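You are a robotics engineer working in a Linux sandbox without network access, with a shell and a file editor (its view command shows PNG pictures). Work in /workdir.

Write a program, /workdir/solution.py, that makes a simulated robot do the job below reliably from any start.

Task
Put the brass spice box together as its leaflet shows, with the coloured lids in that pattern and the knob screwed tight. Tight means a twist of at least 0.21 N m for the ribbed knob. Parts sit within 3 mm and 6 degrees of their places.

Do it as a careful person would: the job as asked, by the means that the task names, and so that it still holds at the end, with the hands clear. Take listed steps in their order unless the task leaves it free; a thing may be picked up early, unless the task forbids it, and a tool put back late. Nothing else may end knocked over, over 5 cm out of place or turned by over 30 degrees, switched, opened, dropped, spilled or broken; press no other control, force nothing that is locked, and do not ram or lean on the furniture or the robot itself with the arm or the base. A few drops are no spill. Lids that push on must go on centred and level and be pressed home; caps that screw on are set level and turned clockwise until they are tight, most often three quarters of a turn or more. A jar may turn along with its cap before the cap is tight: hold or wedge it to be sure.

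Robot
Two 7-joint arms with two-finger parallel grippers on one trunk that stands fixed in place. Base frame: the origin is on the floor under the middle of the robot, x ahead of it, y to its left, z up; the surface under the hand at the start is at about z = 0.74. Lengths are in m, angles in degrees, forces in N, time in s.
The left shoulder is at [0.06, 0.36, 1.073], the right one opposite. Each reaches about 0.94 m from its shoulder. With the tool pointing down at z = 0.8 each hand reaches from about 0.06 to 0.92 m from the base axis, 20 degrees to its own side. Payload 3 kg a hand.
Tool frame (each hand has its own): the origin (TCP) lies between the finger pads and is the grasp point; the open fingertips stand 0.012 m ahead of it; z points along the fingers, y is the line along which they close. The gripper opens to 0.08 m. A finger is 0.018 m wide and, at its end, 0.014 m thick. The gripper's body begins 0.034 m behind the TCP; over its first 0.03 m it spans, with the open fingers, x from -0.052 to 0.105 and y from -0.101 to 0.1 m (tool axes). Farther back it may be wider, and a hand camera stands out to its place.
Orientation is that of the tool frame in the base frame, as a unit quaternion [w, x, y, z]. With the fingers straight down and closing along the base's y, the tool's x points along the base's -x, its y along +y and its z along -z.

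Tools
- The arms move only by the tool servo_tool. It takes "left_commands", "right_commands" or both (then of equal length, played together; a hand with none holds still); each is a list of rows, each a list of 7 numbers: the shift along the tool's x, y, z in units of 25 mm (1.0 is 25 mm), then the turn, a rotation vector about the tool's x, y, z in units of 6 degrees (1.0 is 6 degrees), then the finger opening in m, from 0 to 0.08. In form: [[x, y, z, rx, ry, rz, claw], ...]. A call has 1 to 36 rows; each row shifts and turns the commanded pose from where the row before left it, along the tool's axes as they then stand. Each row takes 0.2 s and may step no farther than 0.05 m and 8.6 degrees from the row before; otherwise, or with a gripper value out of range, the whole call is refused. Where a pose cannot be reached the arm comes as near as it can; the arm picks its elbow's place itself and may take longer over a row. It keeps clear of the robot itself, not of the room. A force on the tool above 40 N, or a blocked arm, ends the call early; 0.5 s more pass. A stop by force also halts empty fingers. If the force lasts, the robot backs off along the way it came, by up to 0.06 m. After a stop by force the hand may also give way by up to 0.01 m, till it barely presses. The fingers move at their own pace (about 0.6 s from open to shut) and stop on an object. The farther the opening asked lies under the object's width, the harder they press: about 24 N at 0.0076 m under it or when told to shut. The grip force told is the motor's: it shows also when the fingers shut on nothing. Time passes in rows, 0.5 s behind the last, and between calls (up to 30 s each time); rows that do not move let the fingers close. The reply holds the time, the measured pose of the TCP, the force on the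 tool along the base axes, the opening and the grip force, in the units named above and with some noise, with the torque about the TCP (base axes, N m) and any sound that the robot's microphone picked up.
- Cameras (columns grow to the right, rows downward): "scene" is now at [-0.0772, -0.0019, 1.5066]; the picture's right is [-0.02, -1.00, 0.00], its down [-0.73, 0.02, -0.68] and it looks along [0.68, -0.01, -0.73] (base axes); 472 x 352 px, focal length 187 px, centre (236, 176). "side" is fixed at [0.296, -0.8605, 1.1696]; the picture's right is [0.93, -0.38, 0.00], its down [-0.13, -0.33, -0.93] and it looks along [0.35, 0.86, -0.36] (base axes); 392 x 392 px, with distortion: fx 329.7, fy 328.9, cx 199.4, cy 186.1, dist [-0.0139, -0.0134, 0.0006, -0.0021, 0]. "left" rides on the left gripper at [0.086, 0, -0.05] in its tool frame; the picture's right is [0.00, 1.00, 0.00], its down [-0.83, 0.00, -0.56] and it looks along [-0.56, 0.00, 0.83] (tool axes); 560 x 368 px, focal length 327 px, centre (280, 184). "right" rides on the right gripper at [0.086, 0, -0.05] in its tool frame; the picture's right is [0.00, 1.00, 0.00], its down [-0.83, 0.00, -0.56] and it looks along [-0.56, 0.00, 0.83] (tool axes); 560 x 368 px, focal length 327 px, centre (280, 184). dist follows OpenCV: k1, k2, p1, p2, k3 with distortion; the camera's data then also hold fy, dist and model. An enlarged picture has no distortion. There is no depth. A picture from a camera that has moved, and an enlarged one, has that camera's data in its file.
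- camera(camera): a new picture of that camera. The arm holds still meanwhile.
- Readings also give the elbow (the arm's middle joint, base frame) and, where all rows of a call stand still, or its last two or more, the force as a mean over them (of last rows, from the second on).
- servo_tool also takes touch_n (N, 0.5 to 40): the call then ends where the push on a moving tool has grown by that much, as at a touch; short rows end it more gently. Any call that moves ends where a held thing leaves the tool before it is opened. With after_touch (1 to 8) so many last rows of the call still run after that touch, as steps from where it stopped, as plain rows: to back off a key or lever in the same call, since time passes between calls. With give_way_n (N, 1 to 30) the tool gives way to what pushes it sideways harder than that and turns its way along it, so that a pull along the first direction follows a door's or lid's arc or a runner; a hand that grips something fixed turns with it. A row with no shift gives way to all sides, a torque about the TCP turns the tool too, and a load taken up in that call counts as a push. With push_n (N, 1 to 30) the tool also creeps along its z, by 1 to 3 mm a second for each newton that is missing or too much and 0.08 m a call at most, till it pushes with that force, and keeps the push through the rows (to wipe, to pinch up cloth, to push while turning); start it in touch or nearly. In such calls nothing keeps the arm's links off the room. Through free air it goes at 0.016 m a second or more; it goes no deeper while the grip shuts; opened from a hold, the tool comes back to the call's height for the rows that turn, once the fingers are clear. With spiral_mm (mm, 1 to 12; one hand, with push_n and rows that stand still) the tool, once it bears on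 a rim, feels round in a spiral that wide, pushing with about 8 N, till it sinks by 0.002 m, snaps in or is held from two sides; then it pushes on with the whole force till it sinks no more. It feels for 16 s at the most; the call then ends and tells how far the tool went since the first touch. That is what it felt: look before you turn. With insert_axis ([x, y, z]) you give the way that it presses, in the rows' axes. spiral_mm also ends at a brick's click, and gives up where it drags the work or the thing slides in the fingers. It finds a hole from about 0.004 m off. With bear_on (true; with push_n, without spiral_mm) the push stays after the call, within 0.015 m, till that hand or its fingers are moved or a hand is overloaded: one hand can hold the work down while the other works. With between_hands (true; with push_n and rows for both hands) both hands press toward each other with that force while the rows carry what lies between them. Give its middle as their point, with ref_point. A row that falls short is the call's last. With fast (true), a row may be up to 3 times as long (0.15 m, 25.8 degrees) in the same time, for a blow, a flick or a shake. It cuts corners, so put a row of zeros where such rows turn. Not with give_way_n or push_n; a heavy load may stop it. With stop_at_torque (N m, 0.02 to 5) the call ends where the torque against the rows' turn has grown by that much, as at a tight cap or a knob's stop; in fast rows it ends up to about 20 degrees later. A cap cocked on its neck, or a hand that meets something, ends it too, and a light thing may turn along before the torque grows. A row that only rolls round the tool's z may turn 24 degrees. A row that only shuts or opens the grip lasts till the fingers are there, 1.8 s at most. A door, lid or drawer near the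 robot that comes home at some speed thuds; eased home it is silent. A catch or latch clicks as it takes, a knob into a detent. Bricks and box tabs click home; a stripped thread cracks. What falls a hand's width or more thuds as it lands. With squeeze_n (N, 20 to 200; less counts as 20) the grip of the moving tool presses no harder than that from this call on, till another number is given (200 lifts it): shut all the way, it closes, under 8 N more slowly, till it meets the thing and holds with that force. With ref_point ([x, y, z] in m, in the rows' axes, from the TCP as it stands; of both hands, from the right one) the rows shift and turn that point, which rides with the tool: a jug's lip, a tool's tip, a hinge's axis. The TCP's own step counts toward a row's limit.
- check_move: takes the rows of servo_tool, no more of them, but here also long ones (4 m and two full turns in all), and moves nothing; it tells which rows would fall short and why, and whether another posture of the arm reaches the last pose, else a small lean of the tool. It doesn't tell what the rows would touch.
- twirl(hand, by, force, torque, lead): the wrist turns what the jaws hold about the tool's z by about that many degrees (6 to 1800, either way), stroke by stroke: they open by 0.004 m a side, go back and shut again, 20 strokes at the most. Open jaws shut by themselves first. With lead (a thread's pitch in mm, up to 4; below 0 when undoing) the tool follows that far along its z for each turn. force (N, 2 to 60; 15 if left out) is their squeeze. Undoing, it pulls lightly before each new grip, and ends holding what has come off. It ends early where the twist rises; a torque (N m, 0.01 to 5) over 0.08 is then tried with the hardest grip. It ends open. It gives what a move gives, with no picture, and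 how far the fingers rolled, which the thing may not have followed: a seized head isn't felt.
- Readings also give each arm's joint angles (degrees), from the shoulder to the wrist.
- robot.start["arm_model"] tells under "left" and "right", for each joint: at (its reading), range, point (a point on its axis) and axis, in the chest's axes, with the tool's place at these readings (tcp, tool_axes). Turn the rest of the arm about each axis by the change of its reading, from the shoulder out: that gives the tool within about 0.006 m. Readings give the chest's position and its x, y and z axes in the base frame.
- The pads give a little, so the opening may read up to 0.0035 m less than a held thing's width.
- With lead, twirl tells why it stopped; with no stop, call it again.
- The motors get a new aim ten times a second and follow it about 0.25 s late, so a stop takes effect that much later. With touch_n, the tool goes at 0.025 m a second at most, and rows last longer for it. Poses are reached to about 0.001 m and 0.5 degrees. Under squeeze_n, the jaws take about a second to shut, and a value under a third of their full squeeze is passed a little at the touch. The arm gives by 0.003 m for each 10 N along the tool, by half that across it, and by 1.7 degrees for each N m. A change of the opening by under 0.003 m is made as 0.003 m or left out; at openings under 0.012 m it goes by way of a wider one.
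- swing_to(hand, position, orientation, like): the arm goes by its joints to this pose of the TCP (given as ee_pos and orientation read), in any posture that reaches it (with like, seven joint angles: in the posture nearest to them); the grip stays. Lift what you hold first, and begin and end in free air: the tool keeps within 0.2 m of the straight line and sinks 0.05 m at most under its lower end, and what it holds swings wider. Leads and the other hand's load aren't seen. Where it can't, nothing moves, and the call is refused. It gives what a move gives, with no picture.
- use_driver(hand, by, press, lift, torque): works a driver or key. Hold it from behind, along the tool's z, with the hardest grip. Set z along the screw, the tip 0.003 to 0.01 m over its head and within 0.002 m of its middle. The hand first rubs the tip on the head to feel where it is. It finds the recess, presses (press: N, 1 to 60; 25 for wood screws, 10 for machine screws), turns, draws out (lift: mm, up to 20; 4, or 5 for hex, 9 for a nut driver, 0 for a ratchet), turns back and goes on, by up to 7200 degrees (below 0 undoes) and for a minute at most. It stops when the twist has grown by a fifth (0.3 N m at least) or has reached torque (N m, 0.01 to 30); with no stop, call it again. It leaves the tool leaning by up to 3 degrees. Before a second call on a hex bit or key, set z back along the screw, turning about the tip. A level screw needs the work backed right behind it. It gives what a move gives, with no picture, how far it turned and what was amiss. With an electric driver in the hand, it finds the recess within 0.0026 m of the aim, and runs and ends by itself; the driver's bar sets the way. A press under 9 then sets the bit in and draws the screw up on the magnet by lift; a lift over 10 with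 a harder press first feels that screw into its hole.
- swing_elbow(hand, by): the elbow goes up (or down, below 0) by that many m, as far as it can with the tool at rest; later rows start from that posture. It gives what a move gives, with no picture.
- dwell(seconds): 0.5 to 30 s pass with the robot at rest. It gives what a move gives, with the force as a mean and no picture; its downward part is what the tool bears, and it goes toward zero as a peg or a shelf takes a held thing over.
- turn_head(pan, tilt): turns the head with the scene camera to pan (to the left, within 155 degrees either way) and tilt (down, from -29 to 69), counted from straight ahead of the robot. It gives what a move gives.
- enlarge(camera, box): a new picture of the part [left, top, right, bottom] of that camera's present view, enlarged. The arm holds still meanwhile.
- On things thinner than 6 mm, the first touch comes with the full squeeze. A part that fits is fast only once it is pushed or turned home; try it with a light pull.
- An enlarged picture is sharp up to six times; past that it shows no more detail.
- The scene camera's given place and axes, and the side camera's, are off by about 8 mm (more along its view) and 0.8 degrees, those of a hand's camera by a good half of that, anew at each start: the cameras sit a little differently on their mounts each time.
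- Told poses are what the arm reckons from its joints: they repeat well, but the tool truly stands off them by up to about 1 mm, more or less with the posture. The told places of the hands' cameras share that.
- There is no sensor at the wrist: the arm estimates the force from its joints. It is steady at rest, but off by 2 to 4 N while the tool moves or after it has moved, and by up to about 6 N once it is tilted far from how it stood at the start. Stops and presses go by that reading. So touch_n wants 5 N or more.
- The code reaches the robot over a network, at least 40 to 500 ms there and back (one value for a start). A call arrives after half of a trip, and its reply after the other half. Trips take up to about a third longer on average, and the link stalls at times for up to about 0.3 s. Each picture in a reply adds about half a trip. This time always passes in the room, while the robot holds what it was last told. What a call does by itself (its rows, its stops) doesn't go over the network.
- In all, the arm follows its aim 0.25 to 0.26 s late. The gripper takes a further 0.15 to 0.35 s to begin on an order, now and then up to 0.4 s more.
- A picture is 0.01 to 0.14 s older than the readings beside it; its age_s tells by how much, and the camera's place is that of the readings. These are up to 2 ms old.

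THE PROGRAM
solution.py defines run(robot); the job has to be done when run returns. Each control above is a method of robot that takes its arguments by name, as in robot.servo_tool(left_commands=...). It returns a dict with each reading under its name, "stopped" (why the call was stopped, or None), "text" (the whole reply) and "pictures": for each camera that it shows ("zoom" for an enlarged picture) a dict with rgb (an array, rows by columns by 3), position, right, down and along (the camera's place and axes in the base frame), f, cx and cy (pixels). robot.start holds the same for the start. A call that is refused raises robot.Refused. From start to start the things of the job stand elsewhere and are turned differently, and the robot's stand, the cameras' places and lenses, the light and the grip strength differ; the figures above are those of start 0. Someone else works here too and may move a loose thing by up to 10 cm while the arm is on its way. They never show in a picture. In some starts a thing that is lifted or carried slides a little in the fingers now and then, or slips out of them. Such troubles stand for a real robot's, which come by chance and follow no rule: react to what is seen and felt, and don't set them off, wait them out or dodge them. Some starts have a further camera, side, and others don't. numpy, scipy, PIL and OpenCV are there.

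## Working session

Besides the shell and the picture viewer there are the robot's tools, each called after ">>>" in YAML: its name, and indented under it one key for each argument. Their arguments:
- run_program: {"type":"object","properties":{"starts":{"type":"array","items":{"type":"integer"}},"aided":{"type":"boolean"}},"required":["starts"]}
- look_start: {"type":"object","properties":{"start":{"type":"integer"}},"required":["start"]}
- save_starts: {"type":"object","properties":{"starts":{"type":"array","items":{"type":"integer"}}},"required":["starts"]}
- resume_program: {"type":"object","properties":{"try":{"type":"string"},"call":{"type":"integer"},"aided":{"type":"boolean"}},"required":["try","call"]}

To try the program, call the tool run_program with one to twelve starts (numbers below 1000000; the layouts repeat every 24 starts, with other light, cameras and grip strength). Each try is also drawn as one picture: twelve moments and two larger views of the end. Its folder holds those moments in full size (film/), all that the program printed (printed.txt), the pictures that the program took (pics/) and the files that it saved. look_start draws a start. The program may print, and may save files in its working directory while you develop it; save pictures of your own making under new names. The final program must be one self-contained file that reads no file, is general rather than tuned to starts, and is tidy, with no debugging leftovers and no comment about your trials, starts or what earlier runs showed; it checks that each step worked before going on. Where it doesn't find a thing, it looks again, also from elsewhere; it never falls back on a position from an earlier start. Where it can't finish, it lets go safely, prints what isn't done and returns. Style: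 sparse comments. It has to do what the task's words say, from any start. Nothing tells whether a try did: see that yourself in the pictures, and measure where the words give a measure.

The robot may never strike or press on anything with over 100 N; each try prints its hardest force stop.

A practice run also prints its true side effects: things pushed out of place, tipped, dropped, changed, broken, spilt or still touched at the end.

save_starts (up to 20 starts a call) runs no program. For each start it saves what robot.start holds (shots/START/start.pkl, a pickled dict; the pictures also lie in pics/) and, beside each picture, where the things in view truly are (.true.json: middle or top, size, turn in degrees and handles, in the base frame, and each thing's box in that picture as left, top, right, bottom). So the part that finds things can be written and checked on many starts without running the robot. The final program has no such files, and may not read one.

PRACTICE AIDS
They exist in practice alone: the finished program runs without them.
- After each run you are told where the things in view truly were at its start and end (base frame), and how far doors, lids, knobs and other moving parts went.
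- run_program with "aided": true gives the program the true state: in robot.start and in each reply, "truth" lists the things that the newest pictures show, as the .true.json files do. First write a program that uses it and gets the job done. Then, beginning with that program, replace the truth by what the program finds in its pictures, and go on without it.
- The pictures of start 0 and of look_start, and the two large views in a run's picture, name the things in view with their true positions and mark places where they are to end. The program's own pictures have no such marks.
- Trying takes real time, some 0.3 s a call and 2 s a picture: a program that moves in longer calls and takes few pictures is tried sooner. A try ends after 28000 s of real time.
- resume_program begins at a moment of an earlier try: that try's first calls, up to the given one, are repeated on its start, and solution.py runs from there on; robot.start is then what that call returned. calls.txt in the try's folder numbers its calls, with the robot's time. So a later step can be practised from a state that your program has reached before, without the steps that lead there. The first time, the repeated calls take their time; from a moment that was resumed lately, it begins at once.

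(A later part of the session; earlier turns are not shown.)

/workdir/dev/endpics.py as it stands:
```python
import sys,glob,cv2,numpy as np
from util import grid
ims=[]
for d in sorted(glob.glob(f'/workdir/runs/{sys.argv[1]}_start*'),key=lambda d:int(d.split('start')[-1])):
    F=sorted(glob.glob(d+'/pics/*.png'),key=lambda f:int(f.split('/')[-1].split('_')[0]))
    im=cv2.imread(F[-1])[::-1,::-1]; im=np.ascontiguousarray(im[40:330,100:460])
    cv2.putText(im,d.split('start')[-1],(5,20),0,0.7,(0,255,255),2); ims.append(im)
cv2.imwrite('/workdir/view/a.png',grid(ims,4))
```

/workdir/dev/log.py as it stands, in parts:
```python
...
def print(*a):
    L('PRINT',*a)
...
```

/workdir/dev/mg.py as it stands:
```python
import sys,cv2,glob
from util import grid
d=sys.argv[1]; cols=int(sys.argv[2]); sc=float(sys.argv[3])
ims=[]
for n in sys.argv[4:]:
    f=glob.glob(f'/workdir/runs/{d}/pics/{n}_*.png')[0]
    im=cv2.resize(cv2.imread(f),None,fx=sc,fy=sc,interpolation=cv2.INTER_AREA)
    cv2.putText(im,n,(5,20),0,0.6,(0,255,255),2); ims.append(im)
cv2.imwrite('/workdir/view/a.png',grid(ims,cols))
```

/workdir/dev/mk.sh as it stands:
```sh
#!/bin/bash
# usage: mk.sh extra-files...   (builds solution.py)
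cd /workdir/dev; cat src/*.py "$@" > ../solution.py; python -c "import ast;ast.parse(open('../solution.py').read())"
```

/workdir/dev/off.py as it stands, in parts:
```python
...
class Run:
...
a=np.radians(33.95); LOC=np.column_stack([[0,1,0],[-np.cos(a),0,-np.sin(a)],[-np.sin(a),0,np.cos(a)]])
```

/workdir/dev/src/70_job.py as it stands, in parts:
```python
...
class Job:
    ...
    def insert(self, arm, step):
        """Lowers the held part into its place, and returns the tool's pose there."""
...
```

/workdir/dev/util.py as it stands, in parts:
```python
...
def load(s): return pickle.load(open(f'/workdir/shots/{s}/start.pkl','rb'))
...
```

```bash
cd /workdir/dev && ./mk.sh && cd .. && awk 'length>120{print FILENAME": "FNR}' solution.py; python -m pyflakes solution.py 2>&1 | head; diff /tmp/sol_033.py solution.py; cp solution.py /tmp/sol_041.py; rm -rf /tmp/src_041; cp -r dev/src /tmp/src_041; grep -nE "truth|open\(|pickle" solution.py
```

```text
python3.13: No module named pyflakes
1083c1083,1091
<         self.still(count, push_n=force, insert_axis=(-tool_axes(self.pose)[2]).tolist(), **options)
---
>         return self.still(count, push_n=force, insert_axis=(-tool_axes(self.pose)[2]).tolist(), **options)
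> 
>     def find_hole(self, aim):
>         """Feels round from where the tool was aimed, and tells whether the held part got caught."""
>         for _ in range(3):
>             if "two sides" in (self.press_down(6, 3, spiral_mm=3) or ""):
>                 return True
>             self.move(raised(aim, self.pose[2] - aim[2]), step=0.002)
>         return False
1195a1204,1207
>     def is_new(self, thing):
>         """Whether a thing lies where the table is known to have been free of foreign things."""
>         return bool(self.foreign) and all(gap(thing.xy, post.xy) > 0.04 for post in self.foreign)
> 
1220c1232
<             self.foreign, self.wary = self.clutter, True
---
>             self.foreign, self.wary = [post for post in self.clutter if not self.is_new(post)], True
1228a1241,1244
>     def doubt(self, part):
>         """How much better a find has to match where it could be a foreign thing."""
>         return 0.0 if self.is_new(part) else min(3 * self.off_ground(part.middle), 0.15)
> 
1464c1480
< MISHAP_LIMIT, PICK_LIMIT = 25, 70
---
> MISHAP_LIMIT, PICK_LIMIT = 40, 90
1487c1503
<         self.twist = self.goal = None
---
>         self.twist = self.goal = self.turner = None
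1651,1655c1667,1675
<             home = tool[2] + (0.0006 if step.kind == "knob" else 0.002) + 0.0005 * attempt
<             if attempt and arm.pose[2] > home:
<                 arm.press_down(6, 3, spiral_mm=3)
<             if arm.pose[2] < home:
<                 return tool
---
>             home = tool[2] + 0.002 + 0.0005 * attempt
>             if step.kind == "knob":
>                 if arm.find_hole(tool) and arm.pose[2] < home:
>                     return arm.pose
>             else:
>                 if attempt and arm.pose[2] > home:
>                     arm.press_down(6, 3, spiral_mm=3)
>                 if arm.pose[2] < home:
>                     return tool
1663,1668c1683
<             if step.kind == "knob":
<                 start = arm.pose
<                 for _ in range(3):
<                     stroke(arm, step, start, STROKE, 23, stop_at_torque=STOP_TWIST)
<                 place.pose[2] -= 1.5 * THREAD_PITCH
<             arm.set_claw(wide_opening(step) if step.kind == "knob" else release_opening(step))
---
>             arm.set_claw(release_opening(step))
1675a1691,1698
>     def screw_on(self, arm, knob):
>         """Sets the knob on the stud and gives it its first turns."""
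>         tool = self.insert(arm, knob)
>         self.bench.tin.contents += (knob,)
>         for _ in range(3):
>             stroke(arm, knob, tool, STROKE, 23, stop_at_torque=STOP_TWIST)
>         arm.go(raised(tool, HOVER), step=0.02)
> 
1700a1724,1730
>     def inspect_knob(self, picture):
>         """Makes sure that the knob is on the stud, however far it is screwed down."""
>         knob, home = self.bench.steps[-1], self.knob_place(picture).pose
>         if not any(self.sits(picture, knob.moved(raised(home, rise)), knob) for rise in (0.008, 0.004, 0)):
>             self.bench.strike_off([knob])
>             raise Mishap("the knob has come off the stud")
> 
1708c1738
<         poses = [pressing(arm.sign * angle) for angle in (90, 110, 70, 130)]
---
>         poses = [pressing(arm.sign * angle) for angle in (90, 110, 70, 130, 50, 150)]
1728a1759
>         """One hand holds the cover and the other turns the knob; after a mishap they change roles."""
1731c1762,1763
<         arm = min(self.arms, key=lambda arm: (arm.slack(place) < 0.02, arm.miss(bench.tin.pose)))
---
>         arm = min(self.arms, key=lambda arm: (arm.slack(place) < 0.02, arm is self.turner, arm.miss(bench.tin.pose)))
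>         self.turner = arm
1735a1768
>         self.inspect_knob(arm.look())
1780c1813
<             if part.score > 0.5 + min(3 * bench.off_ground(part.middle), 0.15):
---
>             if part.score > 0.5 + bench.doubt(part):
1824c1857,1859
<                 return self.set_down(plan.arm, plan.receivers) if plan.receivers else self.fit(plan.arm, step)
---
>                 if plan.receivers:
>                     return self.set_down(plan.arm, plan.receivers)
>                 return self.screw_on(plan.arm, step) if step.kind == "knob" else self.fit(plan.arm, step)
```

>>> run_program:
  starts: [136,137,138,139,140,141,142,143,144,145,146,147]

```text
start 136: the program ran to its end; ended at 873 s after 669 calls; force stops 0; side effects: none; picture: runs/041_start136/film.png
truly, at the start (base frame, m): round spice tin middle [0.607, 0.1, 0.755], turned -90.0 degrees; spice cup middle [0.564, -0.099, 0.757], turned 92.0 degrees; spice cup middle [0.416, 0.061, 0.757], turned 55.0 degrees; spice cup middle [0.468, -0.042, 0.757], turned -147.0 degrees; spice cup middle [0.551, -0.185, 0.757], turned 24.0 degrees; spice cup middle [0.476, -0.193, 0.757], turned 105.0 degrees; spice cup middle [0.781, -0.232, 0.757], turned -20.0 degrees; spice cup middle [0.643, -0.138, 0.757], turned -148.0 degrees; white cup lid middle [0.761, 0.195, 0.75], turned 66.0 degrees; red cup lid middle [0.336, -0.044, 0.75], turned -74.0 degrees; green cup lid middle [0.898, -0.172, 0.75], turned -104.0 degrees; blue cup lid middle [0.796, 0.362, 0.75], turned 101.0 degrees; red cup lid middle [0.674, -0.242, 0.75], turned 115.0 degrees; green cup lid middle [0.695, -0.067, 0.75], turned -97.0 degrees; blue cup lid middle [0.547, -0.265, 0.75], turned 45.0 degrees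; glazed cover middle [0.585, 0.316, 0.773], turned -86.0 degrees
truly, at the end (base frame, m): round spice tin middle [0.608, 0.1, 0.755], turned -90.0 degrees; spice cup middle [0.608, 0.155, 0.761], turned 132.0 degrees; spice cup middle [0.607, 0.044, 0.761], turned 50.0 degrees; spice cup middle [0.656, 0.071, 0.761], turned -59.0 degrees; spice cup middle [0.657, 0.128, 0.761], turned 24.0 degrees; spice cup middle [0.608, 0.099, 0.761], turned 139.0 degrees; spice cup middle [0.56, 0.072, 0.761], turned 151.0 degrees; spice cup middle [0.559, 0.127, 0.761], turned -40.0 degrees; white cup lid middle [0.608, 0.1, 0.782], turned 32.0 degrees; red cup lid middle [0.608, 0.043, 0.782], turned -71.0 degrees; green cup lid middle [0.56, 0.127, 0.782], turned -60.0 degrees; blue cup lid middle [0.56, 0.072, 0.782], turned 56.0 degrees; red cup lid middle [0.608, 0.155, 0.782], turned 157.0 degrees; green cup lid middle [0.656, 0.071, 0.782], turned -70.0 degrees; blue cup lid middle [0.657, 0.127, 0.782], turned 178.0 degrees; glazed cover middle [0.608, 0.1, 0.795], turned -126.0 degrees
Looking again, as the red lid is not where it was seen.
The spice box is put together, and its knob is tightened with 0.47 N m.

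start 137: the program ran to its end; ended at 856 s after 661 calls; force stops 0; side effects: none; picture: runs/041_start137/film.png
truly, at the start (base frame, m): round spice tin middle [0.614, 0.024, 0.755], turned 175.0 degrees; spice cup middle [0.8, -0.138, 0.757], turned -76.0 degrees; spice cup middle [0.508, -0.377, 0.757], turned -63.0 degrees; spice cup middle [0.557, -0.285, 0.757], turned 34.0 degrees; spice cup middle [0.626, -0.156, 0.757], turned 129.0 degrees; spice cup middle [0.633, -0.248, 0.757], turned 68.0 degrees; spice cup middle [0.598, -0.359, 0.757], turned 81.0 degrees; spice cup middle [0.816, 0.047, 0.757], turned -94.0 degrees; white cup lid middle [0.794, 0.124, 0.75], turned -85.0 degrees; red cup lid middle [0.496, -0.154, 0.75], turned -77.0 degrees; green cup lid middle [0.824, -0.296, 0.75], turned -154.0 degrees; blue cup lid middle [0.825, -0.061, 0.75], turned 47.0 degrees; red cup lid middle [0.804, -0.367, 0.75], turned -97.0 degrees; green cup lid middle [0.904, -0.273, 0.75], turned 37.0 degrees; blue cup lid middle [0.719, -0.239, 0.75], turned -103.0 degrees; glazed cover middle [0.657, 0.245, 0.773], turned -90.0 degrees
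truly, at the end (base frame, m): round spice tin middle [0.614, 0.024, 0.755], turned 174.0 degrees; spice cup middle [0.559, 0.029, 0.761], turned -110.0 degrees; spice cup middle [0.615, 0.024, 0.761], turned 11.0 degrees; spice cup middle [0.638, -0.027, 0.761], turned 90.0 degrees; spice cup middle [0.592, 0.075, 0.761], turned -156.0 degrees; spice cup middle [0.647, 0.069, 0.761], turned 103.0 degrees; spice cup middle [0.671, 0.018, 0.761], turned 144.0 degrees; spice cup middle [0.582, -0.022, 0.761], turned -94.0 degrees; white cup lid middle [0.614, 0.024, 0.782], turned -114.0 degrees; red cup lid middle [0.638, -0.026, 0.782], turned -57.0 degrees; green cup lid middle [0.671, 0.018, 0.782], turned -113.0 degrees; blue cup lid middle [0.582, -0.022, 0.782], turned 38.0 degrees; red cup lid middle [0.592, 0.075, 0.782], turned -42.0 degrees; green cup lid middle [0.559, 0.03, 0.782], turned 83.0 degrees; blue cup lid middle [0.648, 0.069, 0.782], turned -63.0 degrees; glazed cover middle [0.616, 0.024, 0.795], turned -127.0 degrees
The spice box is put together, and its knob is tightened with 0.39 N m.

start 138: the program ran to its end; ended at 903 s after 619 calls; force stops 0; side effects: none; picture: runs/041_start138/film.png
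truly, at the start (base frame, m): round spice tin middle [0.607, 0.0, 0.755], turned -90.0 degrees; spice cup middle [0.588, -0.148, 0.757], turned -57.0 degrees; spice cup middle [0.52, -0.348, 0.757], turned 34.0 degrees; spice cup middle [0.41, -0.057, 0.757], turned 56.0 degrees; spice cup middle [0.706, -0.315, 0.757], turned -176.0 degrees; spice cup middle [0.665, -0.151, 0.757], turned 132.0 degrees; spice cup middle [0.641, -0.36, 0.757], turned 173.0 degrees; spice cup middle [0.629, -0.239, 0.757], turned 69.0 degrees; white cup lid middle [0.744, -0.116, 0.75], turned 178.0 degrees; red cup lid middle [0.36, -0.221, 0.75], turned -80.0 degrees; green cup lid middle [0.458, -0.187, 0.75], turned -33.0 degrees; blue cup lid middle [0.734, 0.14, 0.75], turned 76.0 degrees; red cup lid middle [0.742, -0.24, 0.75], turned -59.0 degrees; green cup lid middle [0.775, -0.351, 0.75], turned -78.0 degrees; blue cup lid middle [0.885, -0.327, 0.75], turned 17.0 degrees; glazed cover middle [0.567, 0.227, 0.773], turned 1.0 degrees
truly, at the end (base frame, m): round spice tin middle [0.607, 0.0, 0.755], turned -90.0 degrees; spice cup middle [0.655, -0.028, 0.761], turned -120.0 degrees; spice cup middle [0.607, -0.057, 0.761], turned 39.0 degrees; spice cup middle [0.607, -0.001, 0.761], turned 63.0 degrees; spice cup middle [0.559, -0.028, 0.761], turned -1.0 degrees; spice cup middle [0.559, 0.028, 0.761], turned -119.0 degrees; spice cup middle [0.656, 0.028, 0.761], turned 146.0 degrees; spice cup middle [0.607, 0.056, 0.761], turned 124.0 degrees; white cup lid middle [0.606, -0.001, 0.782], turned -138.0 degrees; red cup lid middle [0.608, -0.057, 0.782], turned -61.0 degrees; green cup lid middle [0.655, -0.028, 0.782], turned -12.0 degrees; blue cup lid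 middle [0.657, 0.028, 0.782], turned 50.0 degrees; red cup lid middle [0.607, 0.056, 0.782], turned -17.0 degrees; green cup lid middle [0.559, 0.028, 0.782], turned -18.0 degrees; blue cup lid middle [0.56, -0.028, 0.782], turned 75.0 degrees; glazed cover middle [0.608, -0.001, 0.795], turned -35.0 degrees
The spice box is put together, and its knob is tightened with 0.45 N m.

start 139: the program ran to its end; ended at 967 s after 740 calls; force stops 0; side effects: none; picture: runs/041_start139/film.png
truly, at the start (base frame, m): round spice tin middle [0.535, 0.06, 0.755], turned 89.0 degrees; spice cup middle [0.503, -0.132, 0.757], turned 83.0 degrees; spice cup middle [0.669, -0.101, 0.757], turned 98.0 degrees; spice cup middle [0.469, -0.237, 0.757], turned 19.0 degrees; spice cup middle [0.935, -0.271, 0.757], turned 1.0 degrees; spice cup middle [0.369, -0.283, 0.757], turned -155.0 degrees; spice cup middle [0.585, -0.098, 0.757], turned 34.0 degrees; spice cup middle [0.692, 0.106, 0.757], turned -144.0 degrees; white cup lid middle [0.692, 0.003, 0.75], turned 120.0 degrees; red cup lid middle [0.735, -0.084, 0.75], turned 161.0 degrees; green cup lid middle [0.785, -0.25, 0.75], turned 137.0 degrees; blue cup lid middle [0.76, 0.056, 0.75], turned -89.0 degrees; red cup lid middle [0.682, -0.186, 0.75], turned 33.0 degrees; green cup lid middle [0.692, -0.279, 0.75], turned -173.0 degrees; blue cup lid middle [0.568, -0.273, 0.75], turned -71.0 degrees; glazed cover middle [0.544, 0.286, 0.773], turned -96.0 degrees
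truly, at the end (base frame, m): round spice tin middle [0.535, 0.059, 0.755], turned 89.0 degrees; spice cup middle [0.584, 0.03, 0.761], turned -178.0 degrees; spice cup middle [0.536, 0.115, 0.761], turned 145.0 degrees; spice cup middle [0.534, 0.002, 0.761], turned 89.0 degrees; spice cup middle [0.486, 0.032, 0.761], turned 156.0 degrees; spice cup middle [0.536, 0.059, 0.761], turned -112.0 degrees; spice cup middle [0.584, 0.086, 0.761], turned 28.0 degrees; spice cup middle [0.487, 0.088, 0.761], turned -115.0 degrees; white cup lid middle [0.536, 0.059, 0.782], turned 146.0 degrees; red cup lid middle [0.537, 0.116, 0.782], turned -165.0 degrees; green cup lid middle [0.487, 0.088, 0.782], turned -171.0 degrees; blue cup lid middle [0.486, 0.032, 0.782], turned -132.0 degrees; red cup lid middle [0.535, 0.003, 0.782], turned 70.0 degrees; green cup lid middle [0.584, 0.03, 0.782], turned -136.0 degrees; blue cup lid middle [0.585, 0.086, 0.782], turned 12.0 degrees; glazed cover middle [0.536, 0.059, 0.795], turned -140.0 degrees
Looking again, as the cup slipped out of the fingers.
Looking again, as the white lid slipped out of the fingers.
Looking again, as the blue lid slipped out of the fingers.
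The spice box is put together, and its knob is tightened with 0.39 N m.

start 140: the program ran to its end; ended at 1003 s after 647 calls; force stops 0; side effects: none; picture: runs/041_start140/film.png
truly, at the start (base frame, m): round spice tin middle [0.59, 0.003, 0.755], turned -92.0 degrees; spice cup middle [0.415, -0.046, 0.757], turned 162.0 degrees; spice cup middle [0.417, -0.27, 0.757], turned -43.0 degrees; spice cup middle [0.402, -0.366, 0.757], turned 138.0 degrees; spice cup middle [0.412, -0.147, 0.757], turned 51.0 degrees; spice cup middle [0.848, -0.353, 0.757], turned 171.0 degrees; spice cup middle [0.927, -0.226, 0.757], turned 95.0 degrees; spice cup middle [0.484, -0.33, 0.757], turned -89.0 degrees; white cup lid middle [0.654, -0.158, 0.75], turned 27.0 degrees; red cup lid middle [0.717, -0.239, 0.75], turned -130.0 degrees; green cup lid middle [0.692, -0.347, 0.75], turned 112.0 degrees; blue cup lid middle [0.779, -0.066, 0.75], turned 113.0 degrees; red cup lid middle [0.859, -0.289, 0.75], turned 76.0 degrees; green cup lid middle [0.565, -0.236, 0.75], turned 140.0 degrees; blue cup lid middle [0.769, -0.168, 0.75], turned -18.0 degrees; glazed cover middle [0.646, 0.242, 0.773], turned -87.0 degrees
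truly, at the end (base frame, m): round spice tin middle [0.59, 0.003, 0.755], turned -92.0 degrees; spice cup middle [0.593, 0.059, 0.761], turned -172.0 degrees; spice cup middle [0.588, -0.052, 0.761], turned -13.0 degrees; spice cup middle [0.59, 0.003, 0.761], turned -172.0 degrees; spice cup middle [0.638, -0.026, 0.761], turned 145.0 degrees; spice cup middle [0.543, 0.033, 0.761], turned -61.0 degrees; spice cup middle [0.54, -0.022, 0.761], turned -68.0 degrees; spice cup middle [0.64, 0.03, 0.761], turned -103.0 degrees; white cup lid middle [0.591, 0.003, 0.782], turned 58.0 degrees; red cup lid middle [0.588, -0.052, 0.782], turned -95.0 degrees; green cup lid middle [0.544, 0.033, 0.782], turned 127.0 degrees; blue cup lid middle [0.54, -0.022, 0.782], turned 164.0 degrees; red cup lid middle [0.593, 0.06, 0.782], turned 119.0 degrees; green cup lid middle [0.638, -0.026, 0.782], turned 171.0 degrees; blue cup lid middle [0.64, 0.03, 0.782], turned 16.0 degrees; glazed cover middle [0.59, 0.004, 0.795], turned -126.0 degrees
The spice box is put together, and its knob is tightened with 0.37 N m.

start 141: the program ran to its end; ended at 853 s after 620 calls; force stops 0; side effects: none; picture: runs/041_start141/film.png
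truly, at the start (base frame, m): round spice tin middle [0.511, -0.108, 0.755], turned -178.0 degrees; spice cup middle [0.431, -0.258, 0.757], turned 96.0 degrees; spice cup middle [0.466, -0.389, 0.757], turned -23.0 degrees; spice cup middle [0.691, -0.41, 0.757], turned 60.0 degrees; spice cup middle [0.541, -0.32, 0.757], turned -66.0 degrees; spice cup middle [0.734, -0.297, 0.757], turned -160.0 degrees; spice cup middle [0.594, -0.423, 0.757], turned 94.0 degrees; spice cup middle [0.575, -0.249, 0.757], turned 168.0 degrees; white cup lid middle [0.677, 0.114, 0.75], turned -141.0 degrees; red cup lid middle [0.854, -0.321, 0.75], turned 135.0 degrees; green cup lid middle [0.9, -0.4, 0.75], turned -178.0 degrees; blue cup lid middle [0.782, -0.136, 0.75], turned -176.0 degrees; red cup lid middle [0.763, -0.396, 0.75], turned 70.0 degrees; green cup lid middle [0.682, -0.148, 0.75], turned -107.0 degrees; blue cup lid middle [0.654, -0.244, 0.75], turned 68.0 degrees; glazed cover middle [0.525, 0.128, 0.773], turned -93.0 degrees
truly, at the end (base frame, m): round spice tin middle [0.511, -0.108, 0.755], turned -179.0 degrees; spice cup middle [0.511, -0.109, 0.761], turned 124.0 degrees; spice cup middle [0.484, -0.158, 0.761], turned 37.0 degrees; spice cup middle [0.482, -0.061, 0.761], turned 127.0 degrees; spice cup middle [0.54, -0.157, 0.761], turned 32.0 degrees; spice cup middle [0.455, -0.11, 0.761], turned -13.0 degrees; spice cup middle [0.538, -0.059, 0.761], turned -108.0 degrees; spice cup middle [0.567, -0.107, 0.761], turned 147.0 degrees; white cup lid middle [0.512, -0.109, 0.782], turned 179.0 degrees; red cup lid middle [0.538, -0.059, 0.782], turned 178.0 degrees; green cup lid middle [0.482, -0.062, 0.782], turned 118.0 degrees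; blue cup lid middle [0.455, -0.111, 0.782], turned -116.0 degrees; red cup lid middle [0.484, -0.159, 0.782], turned 113.0 degrees; green cup lid middle [0.54, -0.157, 0.782], turned -88.0 degrees; blue cup lid middle [0.566, -0.107, 0.782], turned 99.0 degrees; glazed cover middle [0.512, -0.109, 0.795], turned 166.0 degrees
The spice box is put together, and its knob is tightened with 0.28 N m.

start 142: the program ran to its end; ended at 1122 s after 646 calls; force stops 0; side effects: none; picture: runs/041_start142/film.png
truly, at the start (base frame, m): round spice tin middle [0.523, 0.091, 0.755], turned 80.0 degrees; spice cup middle [0.363, -0.03, 0.757], turned -113.0 degrees; spice cup middle [0.648, -0.157, 0.757], turned 146.0 degrees; spice cup middle [0.549, -0.251, 0.757], turned 86.0 degrees; spice cup middle [0.629, -0.063, 0.757], turned 95.0 degrees; spice cup middle [0.483, -0.079, 0.757], turned -37.0 degrees; spice cup middle [0.456, -0.24, 0.757], turned -68.0 degrees; spice cup middle [0.765, -0.268, 0.757], turned -176.0 degrees; white cup lid middle [0.757, 0.12, 0.75], turned -110.0 degrees; red cup lid middle [0.854, -0.248, 0.75], turned -25.0 degrees; green cup lid middle [0.784, -0.149, 0.75], turned 97.0 degrees; blue cup lid middle [0.748, 0.191, 0.75], turned -24.0 degrees; red cup lid middle [0.613, -0.268, 0.75], turned 176.0 degrees; green cup lid middle [0.703, -0.25, 0.75], turned 97.0 degrees; blue cup lid middle [0.705, -0.013, 0.75], turned 82.0 degrees; glazed cover middle [0.547, 0.34, 0.773], turned -96.0 degrees
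truly, at the end (base frame, m): round spice tin middle [0.523, 0.09, 0.755], turned 80.0 degrees; spice cup middle [0.513, 0.035, 0.761], turned -105.0 degrees; spice cup middle [0.534, 0.145, 0.761], turned -171.0 degrees; spice cup middle [0.567, 0.054, 0.761], turned 178.0 degrees; spice cup middle [0.481, 0.127, 0.761], turned -173.0 degrees; spice cup middle [0.576, 0.108, 0.761], turned -59.0 degrees; spice cup middle [0.524, 0.09, 0.761], turned -3.0 degrees; spice cup middle [0.471, 0.072, 0.761], turned -12.0 degrees; white cup lid middle [0.524, 0.089, 0.782], turned -137.0 degrees; red cup lid middle [0.534, 0.146, 0.782], turned 39.0 degrees; green cup lid middle [0.482, 0.127, 0.782], turned 145.0 degrees; blue cup lid middle [0.576, 0.108, 0.782], turned -52.0 degrees; red cup lid middle [0.514, 0.035, 0.782], turned -130.0 degrees; green cup lid middle [0.567, 0.055, 0.782], turned 133.0 degrees; blue cup lid middle [0.471, 0.072, 0.782], turned 115.0 degrees; glazed cover middle [0.524, 0.09, 0.795], turned -143.0 degrees
The spice box is put together, and its knob is tightened with 0.35 N m.

start 143: the program ran to its end; ended at 878 s after 686 calls; force stops 0; side effects: none; picture: runs/041_start143/film.png
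truly, at the start (base frame, m): round spice tin middle [0.538, -0.036, 0.755], turned -179.0 degrees; spice cup middle [0.687, -0.304, 0.757], turned 91.0 degrees; spice cup middle [0.432, -0.4, 0.757], turned -63.0 degrees; spice cup middle [0.574, -0.387, 0.757], turned 161.0 degrees; spice cup middle [0.68, 0.022, 0.757], turned 61.0 degrees; spice cup middle [0.536, -0.232, 0.757], turned 84.0 degrees; spice cup middle [0.444, -0.247, 0.757], turned -34.0 degrees; spice cup middle [0.756, -0.301, 0.757], turned -82.0 degrees; white cup lid middle [0.809, -0.211, 0.75], turned 66.0 degrees; red cup lid middle [0.742, -0.138, 0.75], turned 145.0 degrees; green cup lid middle [0.763, -0.045, 0.75], turned -85.0 degrees; blue cup lid middle [0.815, 0.109, 0.75], turned -100.0 degrees; red cup lid middle [0.6, -0.213, 0.75], turned -83.0 degrees; green cup lid middle [0.647, -0.41, 0.75], turned -142.0 degrees; blue cup lid middle [0.873, -0.336, 0.75], turned -55.0 degrees; glazed cover middle [0.647, 0.196, 0.773], turned -93.0 degrees
truly, at the end (base frame, m): round spice tin middle [0.538, -0.036, 0.755], turned -179.0 degrees; spice cup middle [0.565, 0.012, 0.761], turned 137.0 degrees; spice cup middle [0.538, -0.036, 0.761], turned -7.0 degrees; spice cup middle [0.594, -0.036, 0.761], turned 110.0 degrees; spice cup middle [0.481, -0.036, 0.761], turned -54.0 degrees; spice cup middle [0.566, -0.084, 0.761], turned 164.0 degrees; spice cup middle [0.511, -0.085, 0.761], turned 140.0 degrees; spice cup middle [0.51, 0.012, 0.761], turned 8.0 degrees; white cup lid middle [0.538, -0.036, 0.782], turned 104.0 degrees; red cup lid middle [0.566, 0.012, 0.782], turned 178.0 degrees; green cup lid middle [0.51, 0.012, 0.782], turned -54.0 degrees; blue cup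 lid middle [0.594, -0.035, 0.782], turned -125.0 degrees; red cup lid middle [0.511, -0.084, 0.782], turned -85.0 degrees; green cup lid middle [0.566, -0.084, 0.782], turned 5.0 degrees; blue cup lid middle [0.481, -0.035, 0.782], turned -4.0 degrees; glazed cover middle [0.538, -0.036, 0.795], turned -134.0 degrees
Looking again, as the cup slipped out of the fingers.
The spice box is put together, and its knob is tightened with 0.29 N m.

start 144: the program ran to its end; ended at 1108 s after 763 calls; force stops 0; side effects: none; picture: runs/041_start144/film.png
truly, at the start (base frame, m): round spice tin middle [0.485, -0.001, 0.755], turned 14.0 degrees; spice cup middle [0.741, 0.031, 0.757], turned -170.0 degrees; spice cup middle [0.546, -0.265, 0.757], turned 83.0 degrees; spice cup middle [0.611, -0.266, 0.757], turned 71.0 degrees; spice cup middle [0.602, -0.175, 0.757], turned 74.0 degrees; spice cup middle [0.637, -0.343, 0.757], turned 154.0 degrees; spice cup middle [0.376, -0.218, 0.757], turned 130.0 degrees; spice cup middle [0.814, -0.278, 0.757], turned 46.0 degrees; white cup lid middle [0.653, 0.026, 0.75], turned 79.0 degrees; red cup lid middle [0.396, -0.301, 0.75], turned -120.0 degrees; green cup lid middle [0.759, -0.073, 0.75], turned 61.0 degrees; blue cup lid middle [0.717, -0.259, 0.75], turned 178.0 degrees; red cup lid middle [0.941, -0.276, 0.75], turned -29.0 degrees; green cup lid middle [0.765, -0.349, 0.75], turned -14.0 degrees; blue cup lid middle [0.676, -0.059, 0.75], turned -164.0 degrees; glazed cover middle [0.598, 0.251, 0.773], turned -89.0 degrees
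truly, at the end (base frame, m): round spice tin middle [0.486, -0.001, 0.755], turned 14.0 degrees; spice cup middle [0.446, 0.039, 0.761], turned -167.0 degrees; spice cup middle [0.471, -0.055, 0.761], turned 124.0 degrees; spice cup middle [0.526, -0.041, 0.761], turned 171.0 degrees; spice cup middle [0.54, 0.013, 0.761], turned 58.0 degrees; spice cup middle [0.5, 0.052, 0.761], turned 180.0 degrees; spice cup middle [0.485, -0.002, 0.761], turned 160.0 degrees; spice cup middle [0.432, -0.015, 0.761], turned -150.0 degrees; white cup lid middle [0.485, -0.002, 0.782], turned 53.0 degrees; red cup lid middle [0.472, -0.055, 0.782], turned -78.0 degrees; green cup lid middle [0.446, 0.04, 0.782], turned 122.0 degrees; blue cup lid middle [0.54, 0.014, 0.782], turned -83.0 degrees; red cup lid middle [0.5, 0.053, 0.782], turned 100.0 degrees; green cup lid middle [0.526, -0.041, 0.782], turned 34.0 degrees; blue cup lid middle [0.432, -0.015, 0.782], turned -133.0 degrees; glazed cover middle [0.487, -0.001, 0.795], turned -144.0 degrees
Looking again, as the cup is not where it was seen.
Looking again, as the blue lid slipped out of the fingers.
Looking again, as the red lid slipped out of the fingers.
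Looking again, as something is in the way of the red lid.
The spice box is put together, and its knob is tightened with 0.39 N m.

start 145: the program ran to its end; ended at 856 s after 636 calls; force stops 0; side effects: none; picture: runs/041_start145/film.png
truly, at the start (base frame, m): round spice tin middle [0.465, -0.033, 0.755], turned 3.0 degrees; spice cup middle [0.547, -0.19, 0.757], turned 11.0 degrees; spice cup middle [0.633, -0.175, 0.757], turned 171.0 degrees; spice cup middle [0.713, -0.38, 0.757], turned -117.0 degrees; spice cup middle [0.68, -0.239, 0.757], turned -89.0 degrees; spice cup middle [0.383, -0.194, 0.757], turned 161.0 degrees; spice cup middle [0.357, -0.299, 0.757], turned 8.0 degrees; spice cup middle [0.862, -0.303, 0.757], turned 6.0 degrees; white cup lid middle [0.744, -0.185, 0.75], turned 78.0 degrees; red cup lid middle [0.534, -0.315, 0.75], turned 133.0 degrees; green cup lid middle [0.754, -0.257, 0.75], turned 125.0 degrees; blue cup lid middle [0.75, -0.08, 0.75], turned 10.0 degrees; red cup lid middle [0.816, -0.407, 0.75], turned 69.0 degrees; green cup lid middle [0.614, -0.357, 0.75], turned 42.0 degrees; blue cup lid middle [0.67, -0.04, 0.75], turned 13.0 degrees; glazed cover middle [0.595, 0.197, 0.773], turned -86.0 degrees
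truly, at the end (base frame, m): round spice tin middle [0.466, -0.033, 0.755], turned 2.0 degrees; spice cup middle [0.496, -0.081, 0.761], turned 94.0 degrees; spice cup middle [0.522, -0.031, 0.761], turned 143.0 degrees; spice cup middle [0.436, 0.015, 0.761], turned -38.0 degrees; spice cup middle [0.491, 0.017, 0.761], turned -49.0 degrees; spice cup middle [0.439, -0.082, 0.761], turned 176.0 degrees; spice cup middle [0.466, -0.034, 0.761], turned 50.0 degrees; spice cup middle [0.41, -0.035, 0.761], turned 154.0 degrees; white cup lid middle [0.466, -0.034, 0.782], turned 117.0 degrees; red cup lid middle [0.439, -0.082, 0.782], turned 178.0 degrees; green cup lid middle [0.435, 0.016, 0.782], turned 176.0 degrees; blue cup lid middle [0.41, -0.034, 0.782], turned 45.0 degrees; red cup lid middle [0.492, 0.018, 0.782], turned 144.0 degrees; green cup lid middle [0.496, -0.08, 0.782], turned 89.0 degrees; blue cup lid middle [0.523, -0.031, 0.782], turned 35.0 degrees; glazed cover middle [0.465, -0.032, 0.795], turned -131.0 degrees
Looking again, as the cup is not where it was seen.
The spice box is put together, and its knob is tightened with 0.51 N m.

start 146: the program ran to its end; ended at 970 s after 664 calls; force stops 0; side effects: none; picture: runs/041_start146/film.png
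truly, at the start (base frame, m): round spice tin middle [0.607, 0.1, 0.755], turned -90.0 degrees; spice cup middle [0.465, -0.032, 0.757], turned 80.0 degrees; spice cup middle [0.642, -0.077, 0.757], turned -115.0 degrees; spice cup middle [0.579, -0.23, 0.757], turned 91.0 degrees; spice cup middle [0.671, -0.249, 0.757], turned -140.0 degrees; spice cup middle [0.44, -0.2, 0.757], turned 147.0 degrees; spice cup middle [0.463, -0.277, 0.757], turned 53.0 degrees; spice cup middle [0.335, 0.002, 0.757], turned 99.0 degrees; white cup lid middle [0.751, 0.204, 0.75], turned -22.0 degrees; red cup lid middle [0.638, -0.165, 0.75], turned -117.0 degrees; green cup lid middle [0.772, 0.015, 0.75], turned 8.0 degrees; blue cup lid middle [0.443, 0.063, 0.75], turned 39.0 degrees; red cup lid middle [0.755, -0.122, 0.75], turned -76.0 degrees; green cup lid middle [0.779, -0.224, 0.75], turned -124.0 degrees; blue cup lid middle [0.741, -0.054, 0.75], turned -102.0 degrees; glazed cover middle [0.632, 0.346, 0.773], turned -89.0 degrees
truly, at the end (base frame, m): round spice tin middle [0.607, 0.1, 0.755], turned -91.0 degrees; spice cup middle [0.656, 0.127, 0.761], turned 60.0 degrees; spice cup middle [0.558, 0.073, 0.761], turned 39.0 degrees; spice cup middle [0.608, 0.156, 0.761], turned 144.0 degrees; spice cup middle [0.559, 0.128, 0.761], turned -36.0 degrees; spice cup middle [0.608, 0.1, 0.761], turned 179.0 degrees; spice cup middle [0.606, 0.043, 0.761], turned 130.0 degrees; spice cup middle [0.656, 0.072, 0.761], turned 172.0 degrees; white cup lid middle [0.608, 0.099, 0.782], turned -50.0 degrees; red cup lid middle [0.606, 0.044, 0.782], turned -84.0 degrees; green cup lid middle [0.559, 0.128, 0.782], turned 41.0 degrees; blue cup lid middle [0.657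, 0.127, 0.782], turned 40.0 degrees; red cup lid middle [0.608, 0.156, 0.782], turned -30.0 degrees; green cup lid middle [0.656, 0.072, 0.782], turned -84.0 degrees; blue cup lid middle [0.557, 0.073, 0.782], turned -70.0 degrees; glazed cover middle [0.608, 0.099, 0.795], turned -150.0 degrees
The spice box is put together, and its knob is tightened with 0.39 N m.

start 147: the program ran to its end; ended at 855 s after 633 calls; force stops 0; side effects: none; picture: runs/041_start147/film.png
truly, at the start (base frame, m): round spice tin middle [0.569, 0.053, 0.755], turned -97.0 degrees; spice cup middle [0.402, -0.315, 0.757], turned 99.0 degrees; spice cup middle [0.739, -0.079, 0.757], turned -46.0 degrees; spice cup middle [0.531, -0.213, 0.757], turned -103.0 degrees; spice cup middle [0.439, -0.131, 0.757], turned -123.0 degrees; spice cup middle [0.699, -0.243, 0.757], turned -167.0 degrees; spice cup middle [0.349, -0.214, 0.757], turned -110.0 degrees; spice cup middle [0.849, -0.229, 0.757], turned 49.0 degrees; white cup lid middle [0.684, -0.176, 0.75], turned 7.0 degrees; red cup lid middle [0.612, -0.135, 0.75], turned 115.0 degrees; green cup lid middle [0.75, -0.153, 0.75], turned -170.0 degrees; blue cup lid middle [0.742, 0.014, 0.75], turned -98.0 degrees; red cup lid middle [0.873, -0.319, 0.75], turned -157.0 degrees; green cup lid middle [0.798, -0.307, 0.75], turned -9.0 degrees; blue cup lid middle [0.561, -0.282, 0.75], turned 76.0 degrees; glazed cover middle [0.577, 0.291, 0.773], turned -85.0 degrees
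truly, at the end (base frame, m): round spice tin middle [0.569, 0.053, 0.755], turned -97.0 degrees; spice cup middle [0.563, -0.003, 0.761], turned 142.0 degrees; spice cup middle [0.525, 0.087, 0.761], turned 55.0 degrees; spice cup middle [0.621, 0.075, 0.761], turned -109.0 degrees; spice cup middle [0.614, 0.02, 0.761], turned -35.0 degrees; spice cup middle [0.576, 0.109, 0.761], turned -116.0 degrees; spice cup middle [0.57, 0.053, 0.761], turned -84.0 degrees; spice cup middle [0.518, 0.032, 0.761], turned -150.0 degrees; white cup lid middle [0.57, 0.053, 0.782], turned 45.0 degrees; red cup lid middle [0.563, -0.002, 0.782], turned 143.0 degrees; green cup lid middle [0.615, 0.02, 0.782], turned -136.0 degrees; blue cup lid middle [0.518, 0.032, 0.782], turned -123.0 degrees; red cup lid middle [0.576, 0.11, 0.782], turned 172.0 degrees; green cup lid middle [0.525, 0.088, 0.782], turned 60.0 degrees; blue cup lid middle [0.621, 0.076, 0.782], turned 111.0 degrees; glazed cover middle [0.57, 0.053, 0.795], turned -129.0 degrees
The spice box is put together, and its knob is tightened with 0.31 N m.
```

```bash
cd /workdir/dev && python endpics.py 041; cd ..; ls runs/041_start141; tail -30 runs/041_start141/calls.txt | cut -c1-200; cmp solution.py /tmp/sol_041.py && echo same
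```

```text
calls.txt
film
film.png
pics
printed.txt
solution.py
591 801.4 s servo_tool
592 802.7 s servo_tool
593 803.7 s servo_tool
594 804.8 s servo_tool
595 805.8 s servo_tool
596 807.7 s servo_tool
597 812.9 s servo_tool
598 814.4 s servo_tool
599 816.2 s servo_tool
600 817.2 s servo_tool
601 818.3 s servo_tool
602 820.2 s servo_tool
603 823.6 s servo_tool
604 825.0 s servo_tool
605 826.5 s servo_tool
606 828.3 s servo_tool
607 832.2 s servo_tool
608 833.6 s servo_tool
609 835.3 s servo_tool
610 836.3 s servo_tool
611 837.4 s servo_tool
612 838.6 s servo_tool
613 840.0 s servo_tool
614 840.2 s camera
615 842.2 s servo_tool
616 842.4 s check_move
617 847.4 s servo_tool
618 848.9 s servo_tool
619 849.0 s check_move
620 852.9 s servo_tool
same
```

View /workdir/view/a.png

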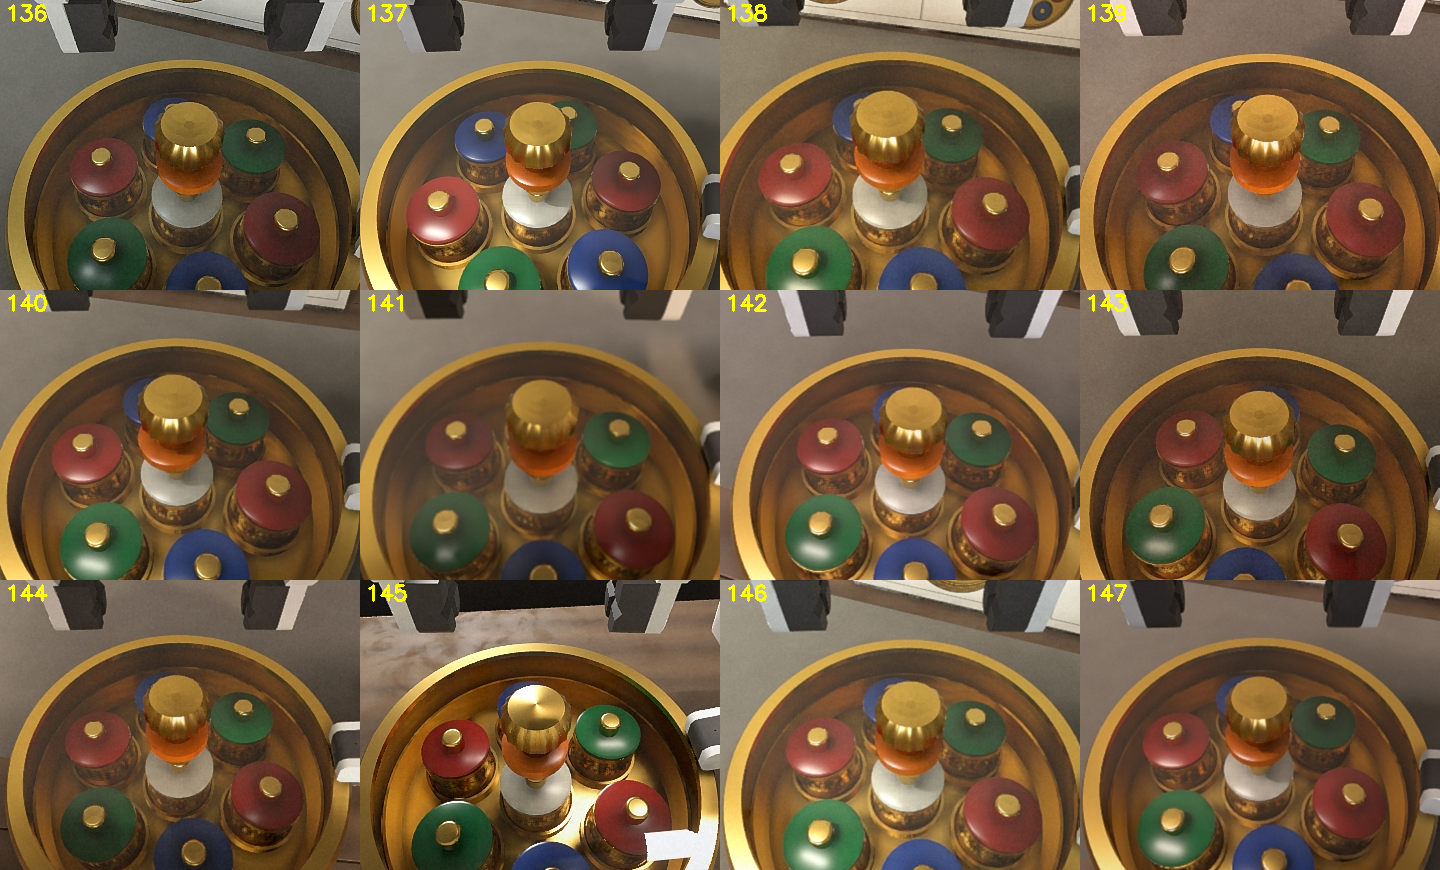

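```bash
cd /workdir/dev && cat > /tmp/l144.py <<'E'
import sys; sys.path.insert(0,'/workdir/dev')
from off import *
r=Run('041_start144')
for n,f in zip(r.N,r.F):
    j=json.load(open(f[:-4]+'.json'))
    p=np.array(j['position']); a=np.array(j['along']); t=(0.75-p[2])/a[2]
    if 330<n<560: print(n,f.split('_')[-1][0],p.round(2),(p+t*a)[:2].round(2))
E
python /tmp/l144.py | awk '{printf "%s | ", $0; if (NR%3==0) print ""}'
```

```text
332 r [ 0.46 -0.14  0.89] [ 0.47 -0.04] | 339 r [ 0.46 -0.14  0.91] [ 0.47 -0.04] | 344 r [ 0.69 -0.4   0.87] [ 0.76 -0.35] | 
348 r [ 0.69 -0.39  0.83] [ 0.74 -0.37] | 352 r [ 0.69 -0.39  0.81] [ 0.73 -0.37] | 356 r [ 0.51 -0.13  0.89] [ 0.53 -0.03] | 
364 r [ 0.51 -0.13  0.91] [ 0.53 -0.02] | 368 r [ 0.65 -0.31  0.87] [ 0.72 -0.26] | 372 r [ 0.65 -0.32  0.83] [ 0.69 -0.28] | 
376 r [ 0.65 -0.32  0.81] [ 0.68 -0.29] | 384 r [ 0.57 -0.27  1.16] [ 0.79 -0.27] | 387 r [ 0.4  -0.27  1.16] [ 0.47 -0.27] | 
390 r [ 0.55 -0.52  1.16] [ 0.77 -0.52] | 396 l [0.57 0.27 1.16] [0.8  0.27] | 399 l [0.4  0.27 1.16] [0.47 0.27] | 
402 l [0.55 0.52 1.16] [0.77 0.52] | 409 r [ 0.64 -0.27  0.87] [ 0.73 -0.27] | 413 r [ 0.64 -0.27  0.83] [ 0.7  -0.27] | 
416 r [ 0.64 -0.27  0.81] [ 0.69 -0.27] | 420 r [ 0.53 -0.07  0.89] [0.54 0.03] | 429 r [ 0.53 -0.07  0.9 ] [0.54 0.03] | 
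438 r [ 0.9  -0.31  0.9 ] [ 0.94 -0.26] | 442 r [ 0.92 -0.28  0.87] [ 0.95 -0.24] | 446 r [ 0.93 -0.27  0.87] [ 0.96 -0.23] | 
456 r [ 0.47 -0.23  1.16] [ 0.69 -0.23] | 459 r [ 0.3  -0.23  1.16] [ 0.37 -0.23] | 462 r [ 0.45 -0.48  1.16] [ 0.67 -0.48] | 
467 l [0.47 0.23 1.16] [0.7  0.23] | 470 l [0.3  0.23 1.16] [0.37 0.23] | 473 l [0.45 0.48 1.16] [0.68 0.48] | 
479 r [ 0.68 -0.23  0.91] [ 0.74 -0.32] | 482 r [ 0.67 -0.37  0.91] [ 0.75 -0.28] | 485 r [ 0.81 -0.34  0.91] [ 0.71 -0.29] | 
489 r [ 0.8  -0.41  0.81] [ 0.73 -0.31] | 499 r [ 0.67 -0.29  0.91] [ 0.7  -0.31] | 505 r [ 0.67 -0.33  0.91] [ 0.7  -0.35] | 
516 r [ 0.56 -0.2   1.16] [ 0.79 -0.2 ] | 519 r [ 0.39 -0.2   1.16] [ 0.46 -0.2 ] | 522 r [ 0.54 -0.45  1.16] [ 0.77 -0.45] | 
527 l [0.56 0.2  1.16] [0.79 0.2 ] | 530 l [0.39 0.2  1.16] [0.46 0.2 ] | 533 l [0.54 0.45 1.16] [0.76 0.45] | 
539 r [ 0.58 -0.35  0.87] [ 0.65 -0.3 ] | 541 r [ 0.58 -0.35  0.83] [ 0.62 -0.32] | 545 r [ 0.58 -0.35  0.81] [ 0.62 -0.32] | 
549 r [ 0.5  -0.03  0.89] [0.5  0.07] | 555 r [ 0.5  -0.03  0.9 ] [0.5  0.07] | 559 r [ 0.69 -0.12  0.87] [ 0.76 -0.07] | 
```

```bash
cd /workdir/dev && python mg.py 041_start144 3 0.75 446 479 489 499 505 539
```

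```text
(no output)
```

View /workdir/view/a.png

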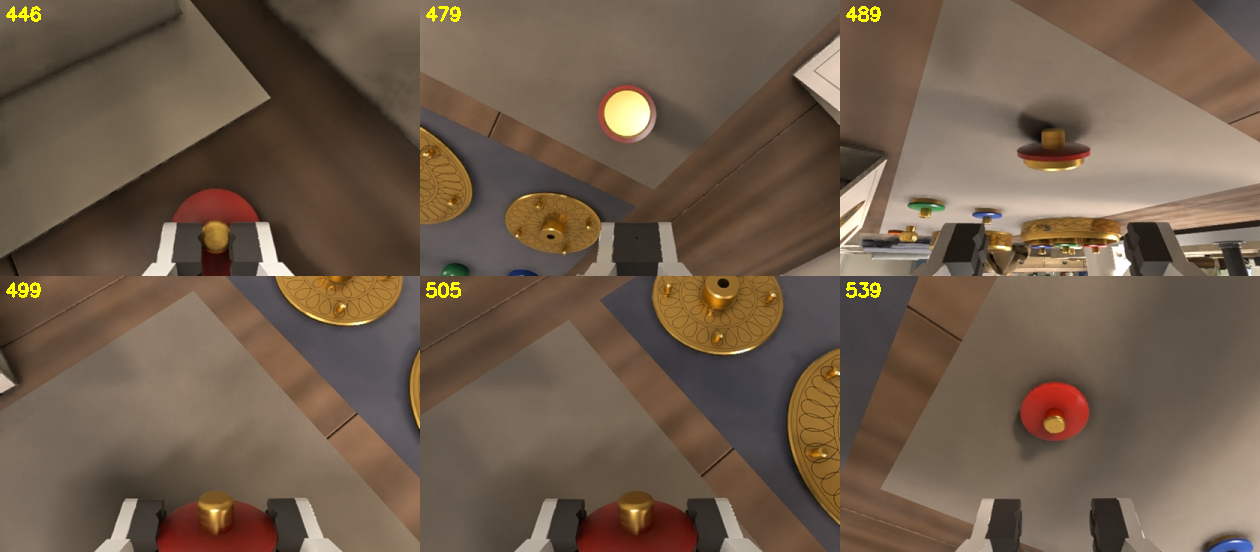

